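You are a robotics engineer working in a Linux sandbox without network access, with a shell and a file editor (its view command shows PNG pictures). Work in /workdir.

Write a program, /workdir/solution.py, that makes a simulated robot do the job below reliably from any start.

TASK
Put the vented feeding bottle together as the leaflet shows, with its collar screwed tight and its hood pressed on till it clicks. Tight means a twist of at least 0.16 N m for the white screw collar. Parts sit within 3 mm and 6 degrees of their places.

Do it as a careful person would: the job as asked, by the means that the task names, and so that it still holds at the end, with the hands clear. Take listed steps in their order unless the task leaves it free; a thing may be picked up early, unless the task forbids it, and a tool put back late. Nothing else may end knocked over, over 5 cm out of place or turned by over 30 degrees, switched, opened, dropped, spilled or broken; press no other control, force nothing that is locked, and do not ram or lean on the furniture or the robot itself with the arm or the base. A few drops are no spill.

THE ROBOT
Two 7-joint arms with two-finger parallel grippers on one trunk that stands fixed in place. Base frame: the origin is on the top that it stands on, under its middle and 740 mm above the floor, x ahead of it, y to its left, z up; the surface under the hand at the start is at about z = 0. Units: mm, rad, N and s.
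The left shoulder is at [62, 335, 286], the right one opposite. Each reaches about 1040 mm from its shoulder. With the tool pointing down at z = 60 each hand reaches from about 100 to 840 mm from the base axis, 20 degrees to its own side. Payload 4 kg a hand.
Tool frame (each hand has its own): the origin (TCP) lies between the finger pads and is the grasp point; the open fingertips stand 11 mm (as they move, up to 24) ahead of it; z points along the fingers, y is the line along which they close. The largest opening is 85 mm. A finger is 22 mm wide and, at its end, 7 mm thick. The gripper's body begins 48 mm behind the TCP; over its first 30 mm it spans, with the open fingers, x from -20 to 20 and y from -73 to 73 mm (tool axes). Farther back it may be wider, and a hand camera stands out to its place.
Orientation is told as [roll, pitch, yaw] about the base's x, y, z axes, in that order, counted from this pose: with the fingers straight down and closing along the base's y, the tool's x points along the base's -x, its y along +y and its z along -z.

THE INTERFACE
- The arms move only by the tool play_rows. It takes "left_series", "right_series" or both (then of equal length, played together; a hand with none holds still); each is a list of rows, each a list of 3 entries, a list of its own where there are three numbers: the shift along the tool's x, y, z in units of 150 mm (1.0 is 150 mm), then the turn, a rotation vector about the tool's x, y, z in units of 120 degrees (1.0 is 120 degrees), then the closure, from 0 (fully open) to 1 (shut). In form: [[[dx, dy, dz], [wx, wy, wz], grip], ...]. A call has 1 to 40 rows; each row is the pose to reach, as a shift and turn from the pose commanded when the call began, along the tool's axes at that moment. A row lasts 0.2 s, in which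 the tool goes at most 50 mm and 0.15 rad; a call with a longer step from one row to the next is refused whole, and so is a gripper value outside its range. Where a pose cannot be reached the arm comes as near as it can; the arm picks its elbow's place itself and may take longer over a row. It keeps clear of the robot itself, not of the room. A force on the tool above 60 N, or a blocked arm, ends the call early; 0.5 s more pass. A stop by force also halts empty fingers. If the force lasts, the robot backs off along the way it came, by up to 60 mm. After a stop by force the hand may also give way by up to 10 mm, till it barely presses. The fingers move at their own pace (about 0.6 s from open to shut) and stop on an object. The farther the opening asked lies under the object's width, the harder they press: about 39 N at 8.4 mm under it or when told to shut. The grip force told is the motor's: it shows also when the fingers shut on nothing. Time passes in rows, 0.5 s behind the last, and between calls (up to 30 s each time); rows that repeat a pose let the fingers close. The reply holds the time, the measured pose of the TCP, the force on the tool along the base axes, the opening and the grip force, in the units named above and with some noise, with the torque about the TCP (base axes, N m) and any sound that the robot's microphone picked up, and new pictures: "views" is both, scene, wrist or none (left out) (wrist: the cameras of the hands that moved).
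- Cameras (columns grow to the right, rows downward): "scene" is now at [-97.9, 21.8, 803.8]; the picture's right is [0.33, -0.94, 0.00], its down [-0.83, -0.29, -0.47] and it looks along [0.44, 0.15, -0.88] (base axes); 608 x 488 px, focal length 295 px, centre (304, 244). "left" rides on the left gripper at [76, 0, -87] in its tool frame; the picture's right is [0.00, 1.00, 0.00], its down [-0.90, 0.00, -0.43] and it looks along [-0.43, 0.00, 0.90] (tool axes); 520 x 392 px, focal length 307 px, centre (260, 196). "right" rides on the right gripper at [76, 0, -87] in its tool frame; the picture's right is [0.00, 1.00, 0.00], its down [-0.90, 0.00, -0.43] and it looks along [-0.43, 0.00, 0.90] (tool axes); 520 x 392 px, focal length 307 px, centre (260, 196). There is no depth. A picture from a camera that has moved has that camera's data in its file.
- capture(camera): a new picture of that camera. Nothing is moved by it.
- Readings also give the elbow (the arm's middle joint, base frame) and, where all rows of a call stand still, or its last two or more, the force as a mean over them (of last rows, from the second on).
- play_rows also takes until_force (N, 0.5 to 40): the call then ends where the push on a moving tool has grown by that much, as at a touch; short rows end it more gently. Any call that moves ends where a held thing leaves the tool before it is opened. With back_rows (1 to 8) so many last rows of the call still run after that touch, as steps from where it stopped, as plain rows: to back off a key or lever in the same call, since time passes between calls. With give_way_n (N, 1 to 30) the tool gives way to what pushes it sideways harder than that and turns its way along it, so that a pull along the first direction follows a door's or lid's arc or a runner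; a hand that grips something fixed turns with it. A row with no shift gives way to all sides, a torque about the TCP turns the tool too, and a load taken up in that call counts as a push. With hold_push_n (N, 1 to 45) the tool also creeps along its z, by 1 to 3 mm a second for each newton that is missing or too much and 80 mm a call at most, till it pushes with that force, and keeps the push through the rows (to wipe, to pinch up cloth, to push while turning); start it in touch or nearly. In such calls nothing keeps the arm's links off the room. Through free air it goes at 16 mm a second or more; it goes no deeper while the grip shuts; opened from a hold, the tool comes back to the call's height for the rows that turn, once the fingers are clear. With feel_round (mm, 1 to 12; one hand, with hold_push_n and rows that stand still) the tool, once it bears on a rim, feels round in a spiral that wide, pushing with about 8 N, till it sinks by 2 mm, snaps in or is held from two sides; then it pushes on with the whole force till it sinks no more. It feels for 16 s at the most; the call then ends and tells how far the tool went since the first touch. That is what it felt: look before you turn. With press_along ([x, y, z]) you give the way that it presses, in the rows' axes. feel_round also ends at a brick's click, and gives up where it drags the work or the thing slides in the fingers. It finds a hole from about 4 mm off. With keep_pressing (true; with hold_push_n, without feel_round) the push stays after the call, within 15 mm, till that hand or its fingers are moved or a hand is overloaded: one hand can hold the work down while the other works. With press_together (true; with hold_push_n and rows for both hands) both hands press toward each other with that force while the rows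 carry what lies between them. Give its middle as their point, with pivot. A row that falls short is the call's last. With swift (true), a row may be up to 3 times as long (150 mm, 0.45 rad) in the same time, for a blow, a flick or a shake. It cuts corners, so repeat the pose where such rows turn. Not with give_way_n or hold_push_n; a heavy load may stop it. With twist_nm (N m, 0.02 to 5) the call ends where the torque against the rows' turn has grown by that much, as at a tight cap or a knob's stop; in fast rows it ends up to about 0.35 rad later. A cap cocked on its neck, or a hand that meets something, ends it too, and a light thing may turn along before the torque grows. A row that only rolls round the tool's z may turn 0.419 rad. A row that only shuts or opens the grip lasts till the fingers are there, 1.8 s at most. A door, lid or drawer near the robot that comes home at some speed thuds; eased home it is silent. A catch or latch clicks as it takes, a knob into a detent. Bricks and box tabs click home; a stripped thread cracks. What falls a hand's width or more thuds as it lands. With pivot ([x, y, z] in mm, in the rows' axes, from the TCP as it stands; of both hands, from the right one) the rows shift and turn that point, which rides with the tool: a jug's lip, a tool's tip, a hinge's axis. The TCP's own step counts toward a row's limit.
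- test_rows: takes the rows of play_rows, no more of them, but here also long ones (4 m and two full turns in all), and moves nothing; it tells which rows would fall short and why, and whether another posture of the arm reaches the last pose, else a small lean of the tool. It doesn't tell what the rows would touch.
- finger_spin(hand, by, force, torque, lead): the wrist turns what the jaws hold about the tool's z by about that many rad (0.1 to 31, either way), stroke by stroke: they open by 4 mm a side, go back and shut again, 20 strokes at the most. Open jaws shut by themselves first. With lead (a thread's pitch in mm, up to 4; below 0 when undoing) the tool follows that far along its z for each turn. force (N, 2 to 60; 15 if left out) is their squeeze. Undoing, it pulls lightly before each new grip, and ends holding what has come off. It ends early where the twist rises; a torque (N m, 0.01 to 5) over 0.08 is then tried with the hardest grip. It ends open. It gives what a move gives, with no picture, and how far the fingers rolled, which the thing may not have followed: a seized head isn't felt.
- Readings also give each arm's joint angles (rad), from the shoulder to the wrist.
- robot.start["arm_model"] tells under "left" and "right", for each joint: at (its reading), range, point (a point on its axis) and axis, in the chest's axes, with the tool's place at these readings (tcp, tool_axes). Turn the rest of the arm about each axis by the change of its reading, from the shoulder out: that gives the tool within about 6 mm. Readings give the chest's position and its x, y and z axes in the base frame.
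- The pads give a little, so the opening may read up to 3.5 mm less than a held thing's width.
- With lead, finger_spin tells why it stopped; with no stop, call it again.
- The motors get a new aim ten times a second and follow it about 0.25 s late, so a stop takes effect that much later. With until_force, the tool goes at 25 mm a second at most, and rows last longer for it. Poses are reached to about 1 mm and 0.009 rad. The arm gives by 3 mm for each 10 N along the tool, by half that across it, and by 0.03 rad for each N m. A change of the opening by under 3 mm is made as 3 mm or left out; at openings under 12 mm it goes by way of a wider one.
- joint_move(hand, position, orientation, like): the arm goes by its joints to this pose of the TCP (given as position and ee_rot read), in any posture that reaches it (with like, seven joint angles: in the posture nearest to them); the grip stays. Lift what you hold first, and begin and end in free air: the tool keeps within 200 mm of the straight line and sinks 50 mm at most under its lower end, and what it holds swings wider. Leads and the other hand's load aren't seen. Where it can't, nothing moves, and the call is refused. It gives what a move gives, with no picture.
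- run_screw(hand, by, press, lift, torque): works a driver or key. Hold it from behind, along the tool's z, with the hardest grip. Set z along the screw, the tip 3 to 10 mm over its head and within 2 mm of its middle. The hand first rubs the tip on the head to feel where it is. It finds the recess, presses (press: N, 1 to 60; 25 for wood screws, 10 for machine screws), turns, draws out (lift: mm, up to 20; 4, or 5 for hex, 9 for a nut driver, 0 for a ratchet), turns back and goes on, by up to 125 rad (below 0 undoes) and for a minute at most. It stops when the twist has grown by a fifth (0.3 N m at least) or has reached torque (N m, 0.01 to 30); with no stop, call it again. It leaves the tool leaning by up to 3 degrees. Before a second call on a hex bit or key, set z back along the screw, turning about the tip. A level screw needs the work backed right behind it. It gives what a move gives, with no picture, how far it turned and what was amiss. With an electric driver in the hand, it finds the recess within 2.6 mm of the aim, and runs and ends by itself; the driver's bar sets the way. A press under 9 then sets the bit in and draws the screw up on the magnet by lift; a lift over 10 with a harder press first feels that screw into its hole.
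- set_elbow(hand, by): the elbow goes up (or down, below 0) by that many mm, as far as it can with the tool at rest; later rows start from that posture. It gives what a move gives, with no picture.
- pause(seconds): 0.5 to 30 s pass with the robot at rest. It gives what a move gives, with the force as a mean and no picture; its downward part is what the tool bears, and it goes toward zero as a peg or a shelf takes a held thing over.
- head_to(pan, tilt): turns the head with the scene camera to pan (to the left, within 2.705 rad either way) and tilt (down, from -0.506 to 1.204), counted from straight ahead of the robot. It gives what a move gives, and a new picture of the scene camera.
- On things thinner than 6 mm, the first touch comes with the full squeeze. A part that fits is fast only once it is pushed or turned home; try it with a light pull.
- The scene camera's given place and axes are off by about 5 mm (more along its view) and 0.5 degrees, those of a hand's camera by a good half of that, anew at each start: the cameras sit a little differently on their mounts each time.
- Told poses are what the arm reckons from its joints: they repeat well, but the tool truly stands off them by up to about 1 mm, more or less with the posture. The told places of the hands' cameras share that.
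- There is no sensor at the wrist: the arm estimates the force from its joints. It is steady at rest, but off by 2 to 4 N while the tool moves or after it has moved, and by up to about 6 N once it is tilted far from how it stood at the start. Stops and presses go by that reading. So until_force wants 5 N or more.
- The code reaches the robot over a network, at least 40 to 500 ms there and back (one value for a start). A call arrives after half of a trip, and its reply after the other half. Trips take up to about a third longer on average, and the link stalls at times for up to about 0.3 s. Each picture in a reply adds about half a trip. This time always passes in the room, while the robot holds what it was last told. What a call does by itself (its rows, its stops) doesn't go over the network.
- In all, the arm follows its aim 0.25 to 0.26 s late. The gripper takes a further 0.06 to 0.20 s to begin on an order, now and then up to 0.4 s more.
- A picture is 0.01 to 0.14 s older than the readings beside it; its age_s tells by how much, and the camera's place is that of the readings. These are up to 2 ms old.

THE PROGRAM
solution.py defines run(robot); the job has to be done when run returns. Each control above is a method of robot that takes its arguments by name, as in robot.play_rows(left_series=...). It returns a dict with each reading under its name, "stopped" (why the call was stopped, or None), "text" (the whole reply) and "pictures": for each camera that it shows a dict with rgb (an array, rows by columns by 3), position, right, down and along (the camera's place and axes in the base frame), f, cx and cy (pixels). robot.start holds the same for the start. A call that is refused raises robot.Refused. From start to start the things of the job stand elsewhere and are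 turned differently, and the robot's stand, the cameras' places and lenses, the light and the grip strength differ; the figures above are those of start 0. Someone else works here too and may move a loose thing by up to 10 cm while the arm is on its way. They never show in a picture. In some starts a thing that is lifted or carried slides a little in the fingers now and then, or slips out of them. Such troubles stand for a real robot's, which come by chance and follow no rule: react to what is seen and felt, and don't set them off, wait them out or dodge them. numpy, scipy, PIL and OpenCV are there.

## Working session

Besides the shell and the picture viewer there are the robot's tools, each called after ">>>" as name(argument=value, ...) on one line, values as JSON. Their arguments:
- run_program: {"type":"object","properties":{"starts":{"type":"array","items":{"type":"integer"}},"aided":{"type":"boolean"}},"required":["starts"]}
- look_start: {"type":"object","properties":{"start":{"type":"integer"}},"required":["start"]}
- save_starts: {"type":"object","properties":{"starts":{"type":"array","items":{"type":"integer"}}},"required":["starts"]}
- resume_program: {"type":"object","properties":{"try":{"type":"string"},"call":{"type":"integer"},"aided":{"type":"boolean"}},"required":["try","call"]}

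Start 0 reads:
t: 0.0
left_position: [468.3, 455.8, 331.9]
left_ee_rot: [0.0, 0.0, -0.002]
left_wrist_force: [0.0, 0.0, 0.0]
left_moment: [0.0, 0.0, 0.0]
left_gripper_width: 85.1
left_finger_force: 0.1
left_joint angles: [0.428, 0.4, 1.091, 1.473, -0.353, 1.482, -2.478]
left_elbow: [216.9, 267.9, 670.9]
right_position: [376.0, 4.6, 323.5]
right_ee_rot: [0.0, 0.0, 0.0]
right_wrist_force: [0.0, 0.0, 0.0]
right_moment: [0.0, 0.0, 0.0]
right_gripper_width: 85.1
right_finger_force: 0.0
right_joint angles: [0.808, 0.363, -0.005, 1.356, 0.002, 1.422, 2.328]
right_elbow: [167.1, -225.9, 678.9]
chest position: [-0.0, 0.0, 285.9]
chest axes: [[1.0, -0.0002, 0.0], [0.0002, 1.0, 0.0], [0.0, 0.0, 1.0]]
head pan, tilt: [0.337, 1.084]
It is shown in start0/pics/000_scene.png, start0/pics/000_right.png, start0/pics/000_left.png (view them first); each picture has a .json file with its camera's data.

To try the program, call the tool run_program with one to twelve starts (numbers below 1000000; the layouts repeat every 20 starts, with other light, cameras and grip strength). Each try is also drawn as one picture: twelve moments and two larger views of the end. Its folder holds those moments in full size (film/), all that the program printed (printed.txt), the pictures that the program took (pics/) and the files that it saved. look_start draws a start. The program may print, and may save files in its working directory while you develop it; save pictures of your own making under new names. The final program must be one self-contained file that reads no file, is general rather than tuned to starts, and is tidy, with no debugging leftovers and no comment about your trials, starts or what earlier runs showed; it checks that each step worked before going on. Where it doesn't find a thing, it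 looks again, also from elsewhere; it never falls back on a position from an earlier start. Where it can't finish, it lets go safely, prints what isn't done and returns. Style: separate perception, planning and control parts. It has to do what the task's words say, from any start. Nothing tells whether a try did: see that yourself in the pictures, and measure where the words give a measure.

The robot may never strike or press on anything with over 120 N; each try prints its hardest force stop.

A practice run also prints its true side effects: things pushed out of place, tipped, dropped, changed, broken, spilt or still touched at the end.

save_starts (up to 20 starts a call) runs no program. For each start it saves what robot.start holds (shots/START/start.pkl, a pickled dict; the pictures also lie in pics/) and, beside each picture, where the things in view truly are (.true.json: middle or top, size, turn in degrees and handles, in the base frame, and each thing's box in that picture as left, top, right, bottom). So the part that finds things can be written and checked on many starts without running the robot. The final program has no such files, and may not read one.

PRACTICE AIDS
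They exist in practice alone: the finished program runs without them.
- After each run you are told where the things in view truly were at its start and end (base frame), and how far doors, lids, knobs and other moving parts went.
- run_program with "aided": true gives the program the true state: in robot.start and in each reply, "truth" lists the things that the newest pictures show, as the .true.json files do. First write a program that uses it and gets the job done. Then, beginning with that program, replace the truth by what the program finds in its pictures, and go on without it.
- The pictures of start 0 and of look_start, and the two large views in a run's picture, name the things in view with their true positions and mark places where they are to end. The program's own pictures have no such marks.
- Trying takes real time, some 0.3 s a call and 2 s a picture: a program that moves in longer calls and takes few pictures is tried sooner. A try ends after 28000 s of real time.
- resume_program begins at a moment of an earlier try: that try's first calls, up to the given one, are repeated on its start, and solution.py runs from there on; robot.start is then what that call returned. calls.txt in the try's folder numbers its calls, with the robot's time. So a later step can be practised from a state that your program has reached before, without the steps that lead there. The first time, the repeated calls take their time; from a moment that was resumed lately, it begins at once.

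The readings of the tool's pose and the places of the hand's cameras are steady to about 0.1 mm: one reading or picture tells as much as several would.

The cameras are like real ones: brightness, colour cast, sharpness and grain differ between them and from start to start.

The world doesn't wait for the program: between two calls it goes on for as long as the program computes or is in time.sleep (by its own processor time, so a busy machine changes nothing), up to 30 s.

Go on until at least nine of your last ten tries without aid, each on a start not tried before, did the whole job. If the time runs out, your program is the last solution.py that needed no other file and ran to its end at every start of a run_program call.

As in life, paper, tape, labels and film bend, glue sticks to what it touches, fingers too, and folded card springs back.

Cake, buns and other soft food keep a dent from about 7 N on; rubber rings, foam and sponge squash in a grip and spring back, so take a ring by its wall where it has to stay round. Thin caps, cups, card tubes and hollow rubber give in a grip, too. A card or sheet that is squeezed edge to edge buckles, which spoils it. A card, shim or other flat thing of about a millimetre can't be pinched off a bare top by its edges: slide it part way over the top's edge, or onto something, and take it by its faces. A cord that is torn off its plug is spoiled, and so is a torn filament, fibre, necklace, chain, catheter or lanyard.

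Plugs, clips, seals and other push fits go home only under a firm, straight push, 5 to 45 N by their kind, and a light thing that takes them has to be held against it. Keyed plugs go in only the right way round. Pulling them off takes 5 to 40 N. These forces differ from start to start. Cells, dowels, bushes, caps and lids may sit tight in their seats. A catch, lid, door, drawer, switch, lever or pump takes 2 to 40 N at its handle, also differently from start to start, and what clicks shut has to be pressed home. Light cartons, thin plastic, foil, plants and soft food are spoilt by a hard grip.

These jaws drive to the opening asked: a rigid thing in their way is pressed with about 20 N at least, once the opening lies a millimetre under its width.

```bash
cd /workdir; ls -laR . | head -50; cat start0/pics/*.json; nproc; python3 -V; pip list 2>/dev/null
```

```text
.:
total 16
drwxr-xr-x  4 agent agent 4096 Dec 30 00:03 .
drwxr-xr-x 22 root  root  4096 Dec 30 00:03 ..
drwxr-xr-x  2 agent agent 4096 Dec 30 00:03 pics
drwxr-xr-x  3 agent agent 4096 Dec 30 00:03 start0

./pics:
total 8
drwxr-xr-x 2 agent agent 4096 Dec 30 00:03 .
drwxr-xr-x 4 agent agent 4096 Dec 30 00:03 ..

./start0:
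total 12
drwxr-xr-x 3 agent agent 4096 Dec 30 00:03 .
drwxr-xr-x 4 agent agent 4096 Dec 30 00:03 ..
drwxr-xr-x 2 agent agent 4096 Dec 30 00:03 pics

./start0/pics:
total 1028
drwxr-xr-x 2 agent agent   4096 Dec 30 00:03 .
drwxr-xr-x 3 agent agent   4096 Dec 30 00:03 ..
-rw-r--r-- 1 agent agent    193 Jan  1  1970 000_left.json
-rw-r--r-- 1 agent agent 244130 Jan  1  1970 000_left.png
-rw-r--r-- 1 agent agent    190 Jan  1  1970 000_right.json
-rw-r--r-- 1 agent agent 293548 Jan  1  1970 000_right.png
-rw-r--r-- 1 agent agent    192 Jan  1  1970 000_scene.json
-rw-r--r-- 1 agent agent 491467 Jan  1  1970 000_scene.png
{"position": [391.8, 455.8, 418.3], "right": [-0.0002, 1.0, 0.0011], "down": [0.9017, -0.0003, 0.4322], "along": [0.4322, 0.0012, -0.9017], "f": 307.3, "cx": 260.0, "cy": 196.0, "age_s": 0.098}{"position": [299.7, 5.0, 410.0], "right": [-0.0015, 1.0, 0.0007], "down": [0.9021, 0.0011, 0.4317], "along": [0.4317, 0.0013, -0.9021], "f": 307.3, "cx": 260.0, "cy": 196.0, "age_s": 0.097}{"position": [-97.9, 21.8, 803.8], "right": [0.3311, -0.9436, 0.0], "down": [-0.8341, -0.2927, -0.4675], "along": [0.4411, 0.1548, -0.884], "f": 295.4, "cx": 304.0, "cy": 244.0, "age_s": 0.09}2
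Python 3.13.15
```

View /workdir/start0/pics/000_scene.png

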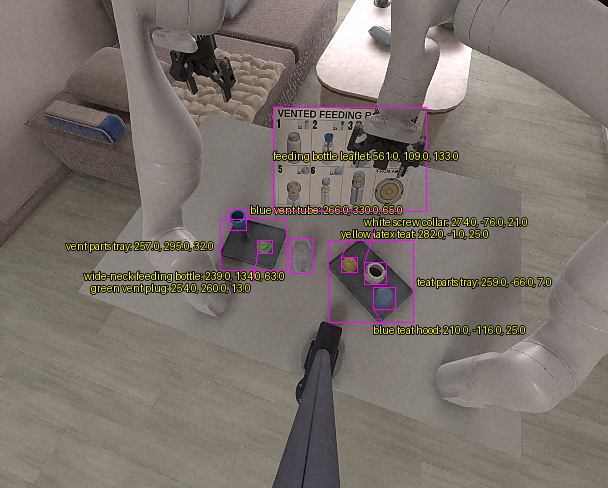

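View /workdir/start0/pics/000_right.png

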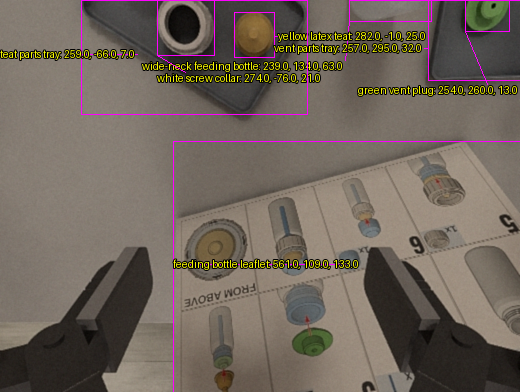

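View /workdir/start0/pics/000_left.png

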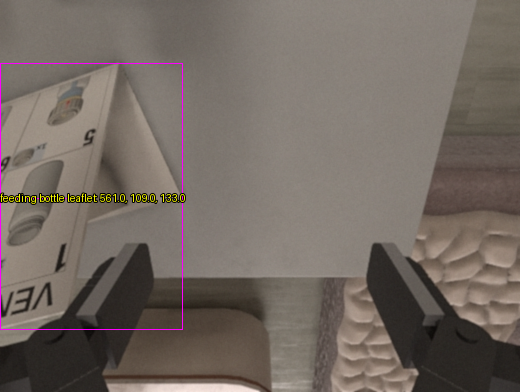

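>>> save_starts(starts=[0,1,2,3,4,5,6,7,8,9,10,11,12,13,14,15,16,17,18,19])

```text
shots/0: start.pkl, pics/000_scene.true.json, pics/000_right.true.json, pics/000_left.true.json
shots/1: start.pkl, pics/000_scene.true.json, pics/000_right.true.json, pics/000_left.true.json
shots/2: start.pkl, pics/000_scene.true.json, pics/000_right.true.json, pics/000_left.true.json
shots/3: start.pkl, pics/000_scene.true.json, pics/000_right.true.json, pics/000_left.true.json
shots/4: start.pkl, pics/000_scene.true.json, pics/000_right.true.json, pics/000_left.true.json
shots/5: start.pkl, pics/000_scene.true.json, pics/000_right.true.json, pics/000_left.true.json
shots/6: start.pkl, pics/000_scene.true.json, pics/000_right.true.json, pics/000_left.true.json
shots/7: start.pkl, pics/000_scene.true.json, pics/000_right.true.json, pics/000_left.true.json
shots/8: start.pkl, pics/000_scene.true.json, pics/000_right.true.json, pics/000_left.true.json
shots/9: start.pkl, pics/000_scene.true.json, pics/000_right.true.json, pics/000_left.true.json
shots/10: start.pkl, pics/000_scene.true.json, pics/000_right.true.json, pics/000_left.true.json
shots/11: start.pkl, pics/000_scene.true.json, pics/000_right.true.json, pics/000_left.true.json
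shots/12: start.pkl, pics/000_scene.true.json, pics/000_right.true.json, pics/000_left.true.json
shots/13: start.pkl, pics/000_scene.true.json, pics/000_right.true.json, pics/000_left.true.json
shots/14: start.pkl, pics/000_scene.true.json, pics/000_right.true.json, pics/000_left.true.json
shots/15: start.pkl, pics/000_scene.true.json, pics/000_right.true.json, pics/000_left.true.json
shots/16: start.pkl, pics/000_scene.true.json, pics/000_right.true.json, pics/000_left.true.json
shots/17: start.pkl, pics/000_scene.true.json, pics/000_right.true.json, pics/000_left.true.json
shots/18: start.pkl, pics/000_scene.true.json, pics/000_right.true.json, pics/000_left.true.json
shots/19: start.pkl, pics/000_scene.true.json, pics/000_right.true.json, pics/000_left.true.json
```

>>> look_start(start=1)

```text
t: 0.0
left_position: [446.6, 110.5, 299.6]
left_ee_rot: [0.0, 0.0, -0.003]
left_wrist_force: [0.0, 0.0, 0.0]
left_moment: [0.0, 0.0, 0.0]
left_gripper_width: 85.2
left_finger_force: 0.1
left_joint angles: [0.143, 0.391, -0.548, 1.457, 0.206, 1.351, 2.442]
left_elbow: [217.0, 314.0, 676.0]
right_position: [444.8, -312.6, 291.8]
right_ee_rot: [0.002, 0.0, -0.002]
right_wrist_force: [0.0, 0.0, 0.0]
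right_moment: [0.0, 0.0, 0.0]
right_gripper_width: 85.2
right_finger_force: 0.0
right_joint angles: [-0.853, 0.691, -1.581, 1.648, 0.691, 1.518, 2.365]
right_elbow: [224.0, -535.9, 613.9]
chest position: [0.0, 0.2, 285.7]
chest axes: [[1.0, 0.0, 0.0], [0.0, 1.0, 0.0], [0.0, 0.0, 1.0]]
head pan, tilt: [-0.48, 1.14]
pictures: runs/002_start1/pics/000_scene.png, runs/002_start1/pics/000_right.png, runs/002_start1/pics/000_left.png
```

```bash
cd /workdir; ls -R shots/0 runs; cat shots/0/pics/000_scene.true.json; python3 -c "
import pickle
d=pickle.load(open('shots/0/start.pkl','rb'))
for k,v in d.items():
    if k=='pictures':
        for c,p in v.items(): print(c,{a:(b if a!='rgb' else b.shape) for a,b in p.items()})
    else: print(k,v)
import numpy, scipy, cv2, PIL
print(numpy.__version__,scipy.__version__,cv2.__version__,PIL.__version__)
"
```

```text
runs:
002_start1

runs/002_start1:
pics

runs/002_start1/pics:
000_left.json
000_left.png
000_right.json
000_right.png
000_scene.json
000_scene.png

shots/0:
pics
start.pkl

shots/0/pics:
000_left.json
000_left.png
000_left.true.json
000_right.json
000_right.png
000_right.true.json
000_scene.json
000_scene.png
000_scene.true.json
{"time_s": 0.0, "things": [{"name": "wide-neck feeding bottle", "centre": [239.0, 134.0, 63.0], "size": [58.0, 58.0, 125.0], "yaw": -76.0, "tilt": 0, "foot_top_z": [0.0, 125.0], "box": [291, 238, 312, 273]}, {"name": "blue vent tube", "centre": [266.0, 330.0, 65.0], "size": [46.0, 46.0, 121.0], "yaw": -88.0, "tilt": 0, "foot_top_z": [4.0, 125.0], "box": [229, 209, 246, 230]}, {"name": "green vent plug", "centre": [254.0, 260.0, 13.0], "size": [46.0, 46.0, 18.0], "yaw": -88.0, "tilt": 0, "foot_top_z": [4.0, 22.0], "box": [257, 240, 272, 253]}, {"name": "yellow latex teat", "centre": [282.0, -1.0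, 25.0], "size": [46.0, 46.0, 41.0], "yaw": -122.0, "tilt": 0, "foot_top_z": [4.0, 45.0], "box": [341, 257, 357, 272]}, {"name": "white screw collar", "centre": [274.0, -76.0, 21.0], "size": [58.0, 58.0, 34.0], "yaw": -122.0, "tilt": 0, "foot_top_z": [4.0, 38.0], "box": [364, 262, 386, 284]}, {"name": "blue teat hood", "centre": [210.0, -116.0, 25.0], "size": [55.0, 55.0, 41.0], "yaw": -122.0, "tilt": 0, "foot_top_z": [4.0, 45.0], "box": [373, 287, 395, 309]}, {"name": "feeding bottle leaflet", "centre": [561.0, 109.0, 133.0], "size": [420.0, 193.0, 265.0], "yaw": -73.0, "tilt": 0, "foot_top_z": [0.0, 265.0], "box": [273, 107, 426, 211]}, {"name": "teat parts tray", "centre": [259.0, -66.0, 7.0], "size": [220.0, 140.0, 14.0], "yaw": -122.0, "tilt": 0, "foot_top_z": [0.0, 14.0], "box": [328, 240, 413, 322]}, {"name": "vent parts tray", "centre": [257.0, 295.0, 32.0], "size": [170.0, 140.0, 64.0], "yaw": -88.0, "tilt": 0, "foot_top_z": [0.0, 64.0], "box": [220, 219, 286, 270]}]}stopped None
text t: 0.0
left_position: [468.3, 455.8, 331.9]
left_ee_rot: [0.0, 0.0, -0.002]
left_wrist_force: [0.0, 0.0, 0.0]
left_moment: [0.0, 0.0, 0.0]
left_gripper_width: 85.1
left_finger_force: 0.1
left_joint angles: [0.428, 0.4, 1.091, 1.473, -0.353, 1.482, -2.478]
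left_elbow: [216.9, 267.9, 670.9]
right_position: [376.0, 4.6, 323.5]
right_ee_rot: [0.0, 0.0, 0.0]
right_wrist_force: [0.0, 0.0, 0.0]
right_moment: [0.0, 0.0, 0.0]
right_gripper_width: 85.1
right_finger_force: 0.0
right_joint angles: [0.808, 0.363, -0.005, 1.356, 0.002, 1.422, 2.328]
right_elbow: [167.1, -225.9, 678.9]
chest position: [-0.0, 0.0, 285.9]
chest axes: [[1.0, -0.0002, 0.0], [0.0002, 1.0, 0.0], [0.0, 0.0, 1.0]]
head pan, tilt: [0.337, 1.084]
t 0.0
left_position [468.3, 455.8, 331.9]
left_ee_rot [0.0, 0.0, -0.002]
left_wrist_force [0.0, 0.0, 0.0]
left_moment [0.0, 0.0, 0.0]
left_gripper_width 85.1
left_finger_force 0.1
left_joint angles [0.428, 0.4, 1.091, 1.473, -0.353, 1.482, -2.478]
left_elbow [216.9, 267.9, 670.9]
right_position [376.0, 4.6, 323.5]
right_ee_rot [0.0, 0.0, 0.0]
right_wrist_force [0.0, 0.0, 0.0]
right_moment [0.0, 0.0, 0.0]
right_gripper_width 85.1
right_finger_force 0.0
right_joint angles [0.808, 0.363, -0.005, 1.356, 0.002, 1.422, 2.328]
right_elbow [167.1, -225.9, 678.9]
chest position [-0.0, 0.0, 285.9]
chest axes [[1.0, -0.0002, 0.0], [0.0002, 1.0, 0.0], [0.0, 0.0, 1.0]]
head pan, tilt [0.337, 1.084]
scene {'position': array([-97.9,  21.8, 803.8]), 'right': array([ 0.3311, -0.9436,  0.    ]), 'down': array([-0.8341, -0.2927, -0.4675]), 'along': array([ 0.4411,  0.1548, -0.884 ]), 'f': 295.4, 'cx': 304.0, 'cy': 244.0, 'age_s': 0.09, 'rgb': (488, 608, 3)}
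right {'position': array([299.7,   5. , 410. ]), 'right': array([-1.5e-03,  1.0e+00,  7.0e-04]), 'down': array([0.9021, 0.0011, 0.4317]), 'along': array([ 0.4317,  0.0013, -0.9021]), 'f': 307.3, 'cx': 260.0, 'cy': 196.0, 'age_s': 0.097, 'rgb': (392, 520, 3)}
left {'position': array([391.8, 455.8, 418.3]), 'right': array([-2.0e-04,  1.0e+00,  1.1e-03]), 'down': array([ 9.017e-01, -3.000e-04,  4.322e-01]), 'along': array([ 0.4322,  0.0012, -0.9017]), 'f': 307.3, 'cx': 260.0, 'cy': 196.0, 'age_s': 0.098, 'rgb': (392, 520, 3)}
arm_model {'left': {'at': [0.42691, 0.39881, 1.09101, 1.47306, -0.35291, 1.48144, -2.47749], 'range': [[-3.05433, 3.05433], [-2.19911, 2.19911], [-3.05433, 3.05433], [0.03491, 2.53073], [-3.05433, 3.05433], [-2.04204, 2.04204], [-3.05433, 3.05433]], 'point': [[60.0, 330.0, -128.3], [62.2, 334.9, 0.0], [139.2, 306.9, 193.9], [217.1, 268.2, 385.6], [384.3, 391.1, 364.9], [467.6, 455.9, 355.6], [467.8, 455.9, 188.1]], 'axis': [[0.0, 0.0, -1.0], [0.414, 0.9103, 0.0], [0.3535, -0.1608, 0.9215], [-0.5531, 0.7585, 0.3445], [0.7853, 0.6128, -0.0884], [-0.6152, 0.7884, 0.0002], [0.0006, 0.0007, -1.0]], 'slides': [False, False, False, False, False, False, False], 'tcp': [467.9, 456.0, 46.1], 'tool_axes': [[-1.0, 0.0014, -0.0006], [0.0014, 1.0, 0.0007], [0.0006, 0.0007, -1.0]]}, 'right': {'at': [0.80774, 0.36303, -0.00489, 1.3556, 0.00157, 1.42314, 2.32914], 'range': [[-3.05433, 3.05433], [-2.19911, 2.19911], [-3.05433, 3.05433], [0.03491, 2.53073], [-3.05433, 3.05433], [-2.04204, 2.04204], [-3.05433, 3.05433]], 'point': [[60.0, -330.0, -128.3], [63.9, -333.7, 0.0], [120.1, -284.1, 196.7], [167.1, -225.7, 393.4], [304.3, -71.7, 362.7], [376.2, 4.5, 347.1], [376.1, 4.6, 179.7]], 'axis': [[0.0, 0.0, 1.0], [-0.7227, 0.6911, 0.0], [-0.2454, -0.2567, -0.9348], [-0.7258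, 0.6879, 0.0017], [-0.6802, -0.7181, 0.1472], [-0.726, 0.6877, 0.0002], [0.0001, -0.0001, 1.0]], 'slides': [False, False, False, False, False, False, False], 'tcp': [376.0, 4.7, 37.6], 'tool_axes': [[-1.0, 0.0, 0.0001], [0.0, 1.0, 0.0001], [-0.0001, 0.0001, -1.0]]}}
2.3.5 1.16.1 4.12.0 12.3.0
```

View /workdir/runs/002_start1/pics/000_scene.png

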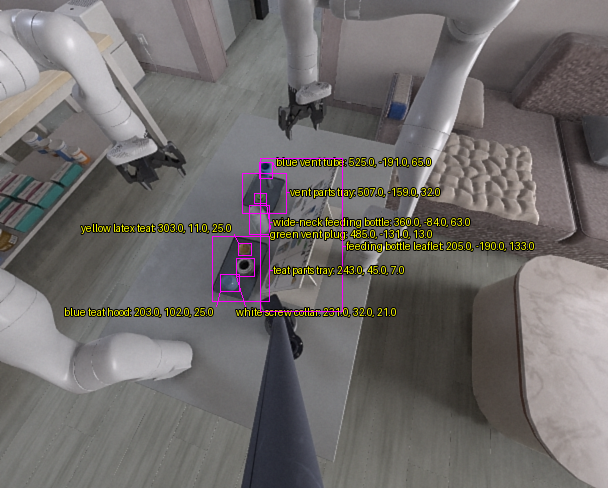

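```bash
cd /workdir; mkdir -p tools tmp; cat > tools/survey.py <<'E'
import json,pickle,numpy as np
from PIL import Image
for s in range(20):
    T={}
    for c in ('scene','left','right'):
        for t in json.load(open(f'shots/{s}/pics/000_{c}.true.json'))['things']: T.setdefault(t['name'],t)
    d=pickle.load(open(f'shots/{s}/start.pkl','rb'))
    print('---',s,d['left_position'],d['right_position'],d['head pan, tilt'],d['pictures']['scene']['position'],d['pictures']['scene']['f'],d['pictures']['left']['f'])
    for n,t in T.items(): print('   ',n.ljust(26),t['centre'],t['size'],t['yaw'],t['tilt'],t['foot_top_z'])
for k in range(0,20,4):
    M=Image.new('RGB',(1216,976))
    for i in range(4):
        M.paste(Image.fromarray(pickle.load(open(f'shots/{k+i}/start.pkl','rb'))['pictures']['scene']['rgb']),((i%2)*608,(i//2)*488))
    M.save(f'tmp/m{k}.png')
E
python3 tools/survey.py
```

```text
--- 0 [468.3, 455.8, 331.9] [376.0, 4.6, 323.5] [0.337, 1.084] [-97.9  21.8 803.8] 295.4 307.3
    wide-neck feeding bottle   [239.0, 134.0, 63.0] [58.0, 58.0, 125.0] -76.0 0 [0.0, 125.0]
    blue vent tube             [266.0, 330.0, 65.0] [46.0, 46.0, 121.0] -88.0 0 [4.0, 125.0]
    green vent plug            [254.0, 260.0, 13.0] [46.0, 46.0, 18.0] -88.0 0 [4.0, 22.0]
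    yellow latex teat          [282.0, -1.0, 25.0] [46.0, 46.0, 41.0] -122.0 0 [4.0, 45.0]
    white screw collar         [274.0, -76.0, 21.0] [58.0, 58.0, 34.0] -122.0 0 [4.0, 38.0]
    blue teat hood             [210.0, -116.0, 25.0] [55.0, 55.0, 41.0] -122.0 0 [4.0, 45.0]
    feeding bottle leaflet     [561.0, 109.0, 133.0] [420.0, 193.0, 265.0] -73.0 0 [0.0, 265.0]
    teat parts tray            [259.0, -66.0, 7.0] [220.0, 140.0, 14.0] -122.0 0 [0.0, 14.0]
    vent parts tray            [257.0, 295.0, 32.0] [170.0, 140.0, 64.0] -88.0 0 [0.0, 64.0]
--- 1 [446.6, 110.5, 299.6] [444.8, -312.6, 291.8] [-0.48, 1.14] [-105.1  -28.5  800.3] 232.0 307.3
    wide-neck feeding bottle   [360.0, -84.0, 63.0] [58.0, 58.0, 125.0] 148.0 0 [0.0, 125.0]
    blue vent tube             [525.0, -191.0, 65.0] [46.0, 46.0, 121.0] 135.0 0 [4.0, 125.0]
    green vent plug            [485.0, -131.0, 13.0] [46.0, 46.0, 18.0] 135.0 0 [4.0, 22.0]
    yellow latex teat          [303.0, 11.0, 25.0] [46.0, 46.0, 41.0] 138.0 0 [4.0, 45.0]
    white screw collar         [231.0, 32.0, 21.0] [58.0, 58.0, 34.0] 138.0 0 [4.0, 38.0]
    blue teat hood             [203.0, 102.0, 25.0] [55.0, 55.0, 41.0] 138.0 0 [4.0, 45.0]
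    vent parts tray            [507.0, -159.0, 32.0] [170.0, 140.0, 64.0] 135.0 0 [0.0, 64.0]
    feeding bottle leaflet     [205.0, -190.0, 133.0] [420.0, 193.0, 265.0] 135.0 0 [0.0, 265.0]
    teat parts tray            [243.0, 45.0, 7.0] [220.0, 140.0, 14.0] 138.0 0 [0.0, 14.0]
--- 2 [446.9, 106.9, 319.9] [499.0, -370.8, 327.1] [-0.344, 1.164] [-103.5  -20.2  798.8] 242.5 307.3
    wide-neck feeding bottle   [216.0, -18.0, 63.0] [58.0, 58.0, 125.0] -55.0 0 [0.0, 125.0]
    blue vent tube             [222.0, 169.0, 65.0] [46.0, 46.0, 121.0] -81.0 0 [4.0, 125.0]
    green vent plug            [218.0, 98.0, 13.0] [46.0, 46.0, 18.0] -81.0 0 [4.0, 22.0]
    yellow latex teat          [194.0, -155.0, 25.0] [46.0, 46.0, 41.0] -77.0 0 [4.0, 45.0]
    white screw collar         [241.0, -214.0, 21.0] [58.0, 58.0, 34.0] -77.0 0 [4.0, 38.0]
    blue teat hood             [225.0, -288.0, 25.0] [55.0, 55.0, 41.0] -77.0 0 [4.0, 45.0]
    feeding bottle leaflet     [480.0, 20.0, 133.0] [420.0, 193.0, 265.0] -104.0 0 [0.0, 265.0]
    vent parts tray            [217.0, 133.0, 32.0] [170.0, 140.0, 64.0] -81.0 0 [0.0, 64.0]
--- 3 [435.0, 149.7, 317.9] [348.7, -141.2, 382.0] [0.042, 1.159] [-99.7   2.5 799.1] 256.3 307.3
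    wide-neck feeding bottle   [223.0, 4.0, 63.0] [58.0, 58.0, 125.0] -103.0 0 [0.0, 125.0]
    blue vent tube             [240.0, 183.0, 65.0] [46.0, 46.0, 121.0] -93.0 0 [4.0, 125.0]
    green vent plug            [221.0, 114.0, 13.0] [46.0, 46.0, 18.0] -93.0 0 [4.0, 22.0]
    yellow latex teat          [208.0, -106.0, 25.0] [46.0, 46.0, 41.0] -104.0 0 [4.0, 45.0]
    white screw collar         [225.0, -180.0, 21.0] [58.0, 58.0, 34.0] -104.0 0 [4.0, 38.0]
    blue teat hood             [177.0, -239.0, 25.0] [55.0, 55.0, 41.0] -104.0 0 [4.0, 45.0]
    feeding bottle leaflet     [505.0, -2.0, 133.0] [420.0, 193.0, 265.0] -87.0 0 [0.0, 265.0]
    vent parts tray            [228.0, 149.0, 32.0] [170.0, 140.0, 64.0] -93.0 0 [0.0, 64.0]
    teat parts tray            [207.0, -176.0, 7.0] [220.0, 140.0, 14.0] -104.0 0 [0.0, 14.0]
--- 4 [395.9, 476.7, 288.4] [376.3, -2.4, 344.4] [0.52, 1.089] [-103.1   32.5  803.5] 243.8 307.3
    wide-neck feeding bottle   [225.0, 123.0, 63.0] [58.0, 58.0, 125.0] -121.0 0 [0.0, 125.0]
    blue vent tube             [246.0, 331.0, 65.0] [46.0, 46.0, 121.0] -69.0 0 [4.0, 125.0]
    green vent plug            [258.0, 260.0, 13.0] [46.0, 46.0, 18.0] -69.0 0 [4.0, 22.0]
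    yellow latex teat          [258.0, 17.0, 25.0] [46.0, 46.0, 41.0] -98.0 0 [4.0, 45.0]
    white screw collar         [282.0, -55.0, 21.0] [58.0, 58.0, 34.0] -98.0 0 [4.0, 38.0]
    blue teat hood             [240.0, -118.0, 25.0] [55.0, 55.0, 41.0] -98.0 0 [4.0, 45.0]
    feeding bottle leaflet     [534.0, 17.0, 133.0] [420.0, 193.0, 265.0] -88.0 0 [0.0, 265.0]
    teat parts tray            [264.0, -53.0, 7.0] [220.0, 140.0, 14.0] -98.0 0 [0.0, 14.0]
    vent parts tray            [250.0, 295.0, 32.0] [170.0, 140.0, 64.0] -69.0 0 [0.0, 64.0]
--- 5 [432.3, 452.0, 371.3] [371.1, 60.1, 356.9] [0.325, 1.161] [-103.    19.2  798.9] 267.0 307.3
    wide-neck feeding bottle   [130.0, 130.0, 63.0] [58.0, 58.0, 125.0] -78.0 0 [0.0, 125.0]
    blue vent tube             [201.0, 337.0, 65.0] [46.0, 46.0, 121.0] -89.0 0 [4.0, 125.0]
    green vent plug            [187.0, 266.0, 13.0] [46.0, 46.0, 18.0] -89.0 0 [4.0, 22.0]
    yellow latex teat          [189.0, -4.0, 25.0] [46.0, 46.0, 41.0] -65.0 0 [4.0, 45.0]
    white screw collar         [248.0, -52.0, 21.0] [58.0, 58.0, 34.0] -65.0 0 [4.0, 38.0]
    blue teat hood             [246.0, -128.0, 25.0] [55.0, 55.0, 41.0] -65.0 0 [4.0, 45.0]
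    feeding bottle leaflet     [508.0, 105.0, 133.0] [420.0, 193.0, 265.0] -93.0 0 [0.0, 265.0]
    teat parts tray            [231.0, -60.0, 7.0] [220.0, 140.0, 14.0] -65.0 0 [0.0, 14.0]
--- 6 [458.3, 512.0, 360.3] [376.5, -1.7, 286.5] [0.386, 1.201] [-107.    21.5  796.7] 295.8 307.3
    wide-neck feeding bottle   [234.0, 103.0, 63.0] [58.0, 58.0, 125.0] -82.0 0 [0.0, 125.0]
    blue vent tube             [228.0, 281.0, 65.0] [46.0, 46.0, 121.0] -87.0 0 [4.0, 125.0]
    green vent plug            [216.0, 210.0, 13.0] [46.0, 46.0, 18.0] -87.0 0 [4.0, 22.0]
    yellow latex teat          [240.0, 2.0, 25.0] [46.0, 46.0, 41.0] -93.0 0 [4.0, 45.0]
    white screw collar         [269.0, -68.0, 21.0] [58.0, 58.0, 34.0] -93.0 0 [4.0, 38.0]
    blue teat hood             [232.0, -134.0, 25.0] [55.0, 55.0, 41.0] -93.0 0 [4.0, 45.0]
    feeding bottle leaflet     [508.0, 165.0, 133.0] [420.0, 193.0, 265.0] -75.0 0 [0.0, 265.0]
    teat parts tray            [251.0, -67.0, 7.0] [220.0, 140.0, 14.0] -93.0 0 [0.0, 14.0]
    vent parts tray            [220.0, 245.0, 32.0] [170.0, 140.0, 64.0] -87.0 0 [0.0, 64.0]
--- 7 [438.8, 137.6, 302.2] [439.5, -319.8, 303.8] [-0.23, 1.075] [-95.3 -15.2 804.4] 300.0 307.3
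    wide-neck feeding bottle   [441.0, -47.0, 63.0] [58.0, 58.0, 125.0] -15.0 0 [0.0, 125.0]
    blue vent tube             [260.0, -53.0, 65.0] [46.0, 46.0, 121.0] -1.0 0 [4.0, 125.0]
    green vent plug            [329.0, -69.0, 13.0] [46.0, 46.0, 18.0] -1.0 0 [4.0, 22.0]
    yellow latex teat          [538.0, -118.0, 25.0] [46.0, 46.0, 41.0] -3.0 0 [4.0, 45.0]
    white screw collar         [608.0, -89.0, 21.0] [58.0, 58.0, 34.0] -3.0 0 [4.0, 38.0]
    blue teat hood             [674.0, -125.0, 25.0] [55.0, 55.0, 41.0] -3.0 0 [4.0, 45.0]
    feeding bottle leaflet     [532.0, 171.0, 133.0] [420.0, 193.0, 265.0] -14.0 0 [0.0, 265.0]
    vent parts tray            [295.0, -63.0, 32.0] [170.0, 140.0, 64.0] -1.0 0 [0.0, 64.0]
    teat parts tray            [607.0, -107.0, 7.0] [220.0, 140.0, 14.0] -3.0 0 [0.0, 14.0]Traceback (most recent call last):
  File "/workdir/tools/survey.py", line 8, in <module>
    print('---',s,d['left_position'],d['right_position'],d['head pan, tilt'],d['pictures']['scene']['position'],d['pictures']['scene']['f'],d['pictures']['left']['f'])
                                                         ~^^^^^^^^^^^^^^^^^^
KeyError: 'head pan, tilt'
```

View /workdir/tmp/m0.png

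```text
The path /workdir/tmp/m0.png does not exist. Please provide a valid path.
```

```bash
cd /workdir; sed -i "s/d\['head pan, tilt'\]/d.get('head pan, tilt'),d.get('chest position')/" tools/survey.py; python3 tools/survey.py | sed -n '/--- 8/,$p' | sed 's/\.0//g; s/  */ /g'; python3 -c "
import pickle
d=pickle.load(open('shots/8/start.pkl','rb')); print(d['text']); print(d.keys())"
```

```text
--- 8 [486.5, 358.5, 285.3] [440, -132.6, 293.8] None [-0.1, 0.1, 285.7] [-388.4 -744.2 1526.3] 315.6 307.3
 wide-neck feeding bottle [227, 65, 63] [58, 58, 125] -84 0 [0, 125]
 blue vent tube [276, 252, 65] [46, 46, 121] -98 0 [4, 125]
 green vent plug [252, 184, 13] [46, 46, 18] -98 0 [4, 22]
 yellow latex teat [232, -45, 25] [46, 46, 41] -104 0 [4, 45]
 white screw collar [247, -119, 21] [58, 58, 34] -104 0 [4, 38]
 blue teat hood [198, -176, 25] [55, 55, 41] -104 0 [4, 45]
 feeding bottle leaflet [504, 75, 133] [420, 193, 265] -84 0 [0, 265]
 teat parts tray [230, -114, 7] [220, 140, 14] -104 0 [0, 14]
 vent parts tray [261, 218, 32] [170, 140, 64] -98 0 [0, 64]
--- 9 [465.9, 419.9, 339.1] [376.1, -10.6, 299.6] [077, 1.101] [0.1, -0.1, 285.6] [-95.7 5. 802.7] 309.1 307.3
 wide-neck feeding bottle [252, 127, 63] [58, 58, 125] -84 0 [0, 125]
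 blue vent tube [262, 301, 65] [46, 46, 121] -93 0 [4, 125]
 green vent plug [243, 232, 13] [46, 46, 18] -93 0 [4, 22]
 yellow latex teat [272, 5, 25] [46, 46, 41] -96 0 [4, 45]
 white screw collar [297, -66, 21] [58, 58, 34] -96 0 [4, 38]
 blue teat hood [257, -130, 25] [55, 55, 41] -96 0 [4, 45]
 teat parts tray [279, -64, 7] [220, 140, 14] -96 0 [0, 14]
 feeding bottle leaflet [503, 193, 133] [420, 193, 265] -99 0 [0, 265]
 vent parts tray [250, 267, 32] [170, 140, 64] -93 0 [0, 64]
--- 10 [348, 143.8, 392.6] [479.7, -256.4, 320.7] [0.267, 1.201] [0.2, 0, 285.8] [-104.9 15.1 796.6] 229.8 307.3
 wide-neck feeding bottle [244, 10, 63] [58, 58, 125] -89 0 [0, 125]
 blue vent tube [220, 213, 65] [46, 46, 121] -55 0 [4, 125]
 green vent plug [248, 146, 13] [46, 46, 18] -55 0 [4, 22]
 yellow latex teat [256, -92, 25] [46, 46, 41] -86 0 [4, 45]
 white screw collar [293, -158, 21] [58, 58, 34] -86 0 [4, 38]
 blue teat hood [264, -228, 25] [55, 55, 41] -86 0 [4, 45]
 feeding bottle leaflet [490, -96, 133] [420, 193, 265] -96 0 [0, 265]
 teat parts tray [275, -159, 7] [220, 140, 14] -86 0 [0, 14]
 vent parts tray [232, 178, 32] [170, 140, 64] -55 0 [0, 64]
--- 11 [471.4, 364.7, 301.3] [369, -74, 340.9] [0.342, 0.949] [0, 0.1, 285.7] [-89.5 25.1 813.4] 236.4 307.3
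 wide-neck feeding bottle [220, 60, 63] [58, 58, 125] -90 0 [0, 125]
 blue vent tube [295, 239, 65] [46, 46, 121] -104 0 [4, 125]
 green vent plug [263, 175, 13] [46, 46, 18] -104 0 [4, 22]
 yellow latex teat [252, -42, 25] [46, 46, 41] -80 0 [4, 45]
 white screw collar [297, -103, 21] [58, 58, 34] -80 0 [4, 38]
 blue teat hood [276, -176, 25] [55, 55, 41] -80 0 [4, 45]
 feeding bottle leaflet [510, -4, 133] [420, 193, 265] -95 0 [0, 265]
 teat parts tray [279, -107, 7] [220, 140, 14] -80 0 [0, 14]
 vent parts tray [277, 207, 32] [170, 140, 64] -104 0 [0, 64]
--- 12 [483.4, 247.9, 304] [357.6, -117.2, 361.2] [024, 1.147] [-0, -0.1, 285.8] [-98.8 1.5 799.8] 238.4 307.3
 wide-neck feeding bottle [231, 40, 63] [58, 58, 125] -79 0 [0, 125]
 blue vent tube [283, 263, 65] [46, 46, 121] -103 0 [4, 125]
 green vent plug [253, 198, 13] [46, 46, 18] -103 0 [4, 22]
 yellow latex teat [167, -56, 25] [46, 46, 41] -92 0 [4, 45]
 white screw collar [197, -125, 21] [58, 58, 34] -92 0 [4, 38]
 blue teat hood [162, -192, 25] [55, 55, 41] -92 0 [4, 45]
 feeding bottle leaflet [505, -7, 133] [420, 193, 265] -83 0 [0, 265]
 vent parts tray [265, 231, 32] [170, 140, 64] -103 0 [0, 64]
 teat parts tray [179, -124, 7] [220, 140, 14] -92 0 [0, 14]
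--- 13 [430.3, 162, 334.2] [418.1, -191, 357.6] [0.155, 1.121] [0, 0, 285.9] [-97.5 9.9 801.5] 302.9 307.3
 wide-neck feeding bottle [197, 7, 63] [58, 58, 125] -102 0 [0, 125]
 blue vent tube [293, 186, 65] [46, 46, 121] -98 0 [4, 125]
 green vent plug [268, 119, 13] [46, 46, 18] -98 0 [4, 22]
 yellow latex teat [239, -99, 25] [46, 46, 41] -104 0 [4, 45]
 white screw collar [254, -173, 21] [58, 58, 34] -104 0 [4, 38]
 blue teat hood [206, -231, 25] [55, 55, 41] -104 0 [4, 45]
 feeding bottle leaflet [542, -35, 133] [420, 193, 265] -84 0 [0, 265]
 vent parts tray [278, 153, 32] [170, 140, 64] -98 0 [0, 64]
 teat parts tray [237, -169, 7] [220, 140, 14] -104 0 [0, 14]
--- 14 [459.8, 289.3, 369.6] [447.7, -105.5, 327.2] [-0.131, 1.201] [-0, 0.2, 285.8] [-103.3 -7.5 796.7] 283.6 307.3
 wide-neck feeding bottle [213, 71, 63] [58, 58, 125] -96 0 [0, 125]
 blue vent tube [314, 244, 65] [46, 46, 121] -88 0 [4, 125]
 green vent plug [302, 173, 13] [46, 46, 18] -88 0 [4, 22]
 yellow latex teat [230, -49, 25] [46, 46, 41] -92 0 [4, 45]
 white screw collar [261, -118, 21] [58, 58, 34] -92 0 [4, 38]
 blue teat hood [226, -185, 25] [55, 55, 41] -92 0 [4, 45]
 feeding bottle leaflet [532, -35, 133] [420, 193, 265] -79 0 [0, 265]
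 teat parts tray [243, -117, 7] [220, 140, 14] -92 0 [0, 14]
 vent parts tray [305, 209, 32] [170, 140, 64] -88 0 [0, 64]
--- 15 [370.1, 69.5, 385.3] [480.4, -254, 308] [-0.147, 0.904] [-0, 0.1, 285.8] [-83.3 -11.4 816.8] 231.3 307.3
 wide-neck feeding bottle [540, -80, 63] [58, 58, 125] 0 0 [0, 125]
 blue vent tube [355, -114, 65] [46, 46, 121] 21 0 [4, 125]
 green vent plug [426, -104, 13] [46, 46, 18] 21 0 [4, 22]
 yellow latex teat [631, -81, 25] [46, 46, 41] 3 0 [4, 45]
 white screw collar [697, -45, 21] [58, 58, 34] 3 0 [4, 38]
 blue teat hood [767, -74, 25] [55, 55, 41] 3 0 [4, 45]
 feeding bottle leaflet [438, 178, 133] [420, 193, 265] -12 0 [0, 265]
 vent parts tray [391, -111, 32] [170, 140, 64] 21 0 [0, 64]
 teat parts tray [698, -63, 7] [220, 140, 14] 3 0 [0, 14]
--- 16 [414.8, 198.9, 297] [429.8, -161.5, 348] [-0.108, 1.126] [0.1, 0.2, 286] [-96.5 -7. 798.8] 251.9 307.3
 wide-neck feeding bottle [221, 40, 63] [58, 58, 125] -84 0 [0, 125]
 blue vent tube [197, 237, 65] [46, 46, 121] -81 0 [4, 125]
 green vent plug [193, 166, 13] [46, 46, 18] -81 0 [4, 22]
 yellow latex teat [240, -91, 25] [46, 46, 41] -100 0 [4, 45]
 white screw collar [261, -164, 21] [58, 58, 34] -100 0 [4, 38]
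 blue teat hood [216, -225, 25] [55, 55, 41] -100 0 [4, 45]
 feeding bottle leaflet [567, -114, 133] [420, 193, 265] -93 0 [0, 265]
 vent parts tray [192, 201, 32] [170, 140, 64] -81 0 [0, 64]
 teat parts tray [243, -161, 7] [220, 140, 14] -100 0 [0, 14]
--- 17 [437.1, 143.5, 328.1] [463.4, -284, 292] [-058, 0.913] [-0.1, 0.1, 286] [-83.1 -4.4 816.2] 247.7 307.3
 wide-neck feeding bottle [540, -92, 63] [58, 58, 125] 13 0 [0, 125]
 blue vent tube [349, -83, 65] [46, 46, 121] -18 0 [4, 125]
 green vent plug [411, -119, 13] [46, 46, 18] -18 0 [4, 22]
 yellow latex teat [656, -106, 25] [46, 46, 41] 0 0 [4, 45]
 white screw collar [724, -73, 21] [58, 58, 34] 0 0 [4, 38]
 blue teat hood [792, -105, 25] [55, 55, 41] 0 0 [4, 45]
 feeding bottle leaflet [574, 195, 133] [420, 193, 265] -18 0 [0, 265]
 vent parts tray [379, -104, 32] [170, 140, 64] -18 0 [0, 64]
 teat parts tray [724, -91, 7] [220, 140, 14] 0 0 [0, 14]
--- 18 [446.8, 112.2, 325.9] [397.4, -231.7, 379.9] [-047, 177] [0.2, 0, 285.8] [-93.7 -3.1 804.3] 289.9 307.3
 wide-neck feeding bottle [450, -82, 63] [58, 58, 125] 10 0 [0, 125]
 blue vent tube [239, -121, 65] [46, 46, 121] 8 0 [4, 125]
 green vent plug [310, -127, 13] [46, 46, 18] 8 0 [4, 22]
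 yellow latex teat [546, -136, 25] [46, 46, 41] 2 0 [4, 45]
 white screw collar [613, -101, 21] [58, 58, 34] 2 0 [4, 38]
 blue teat hood [682, -131, 25] [55, 55, 41] 2 0 [4, 45]
 feeding bottle leaflet [376, 230, 133] [420, 193, 265] 15 0 [0, 265]
 vent parts tray [275, -126, 32] [170, 140, 64] 8 0 [0, 64]
 teat parts tray [614, -119, 7] [220, 140, 14] 2 0 [0, 14]
--- 19 [452.4, 433.9, 367.1] [375.3, 5.8, 317.3] [0.152, 196] [0, -0.1, 285.7] [-95.8 9.8 803. ] 307.3 307.3
 wide-neck feeding bottle [282, 145, 63] [58, 58, 125] -81 0 [0, 125]
 blue vent tube [295, 333, 65] [46, 46, 121] -89 0 [4, 125]
 green vent plug [280, 263, 13] [46, 46, 18] -89 0 [4, 22]
 yellow latex teat [272, -2, 25] [46, 46, 41] -96 0 [4, 45]
 white screw collar [298, -73, 21] [58, 58, 34] -96 0 [4, 38]
 blue teat hood [258, -137, 25] [55, 55, 41] -96 0 [4, 45]
 feeding bottle leaflet [557, 174, 133] [420, 193, 265] -90 0 [0, 265]
 teat parts tray [280, -71, 7] [220, 140, 14] -96 0 [0, 14]
 vent parts tray [285, 298, 32] [170, 140, 64] -89 0 [0, 64]
t: 0.0
left_position: [486.5, 358.5, 285.3]
left_ee_rot: [0.0, 0.0, 0.0]
left_wrist_force: [0.0, 0.0, 0.0]
left_moment: [0.0, 0.0, 0.0]
left_gripper_width: 85.2
left_finger_force: 0.1
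left_joint angles: [0.735, 0.51, 1.26, 1.59, -0.49, 1.403, -2.569]
left_elbow: [223.1, 196.0, 650.2]
right_position: [440.0, -132.6, 293.8]
right_ee_rot: [0.0, 0.0, 0.0]
right_wrist_force: [0.0, 0.0, 0.0]
right_moment: [0.0, 0.0, 0.0]
right_gripper_width: 85.2
right_finger_force: 0.0
right_joint angles: [-0.005, 0.382, -0.693, 1.522, 0.248, 1.326, 2.428]
right_elbow: [213.0, -338.0, 678.0]
chest position: [-0.1, 0.1, 285.7]
chest axes: [[1.0, -0.0002, 0.0], [0.0002, 1.0, 0.0], [0.0, 0.0, 1.0]]
dict_keys(['stopped', 'text', 't', 'left_position', 'left_ee_rot', 'left_wrist_force', 'left_moment', 'left_gripper_width', 'left_finger_force', 'left_joint angles', 'left_elbow', 'right_position', 'right_ee_rot', 'right_wrist_force', 'right_moment', 'right_gripper_width', 'right_finger_force', 'right_joint angles', 'right_elbow', 'chest position', 'chest axes', 'pictures', 'arm_model'])
```

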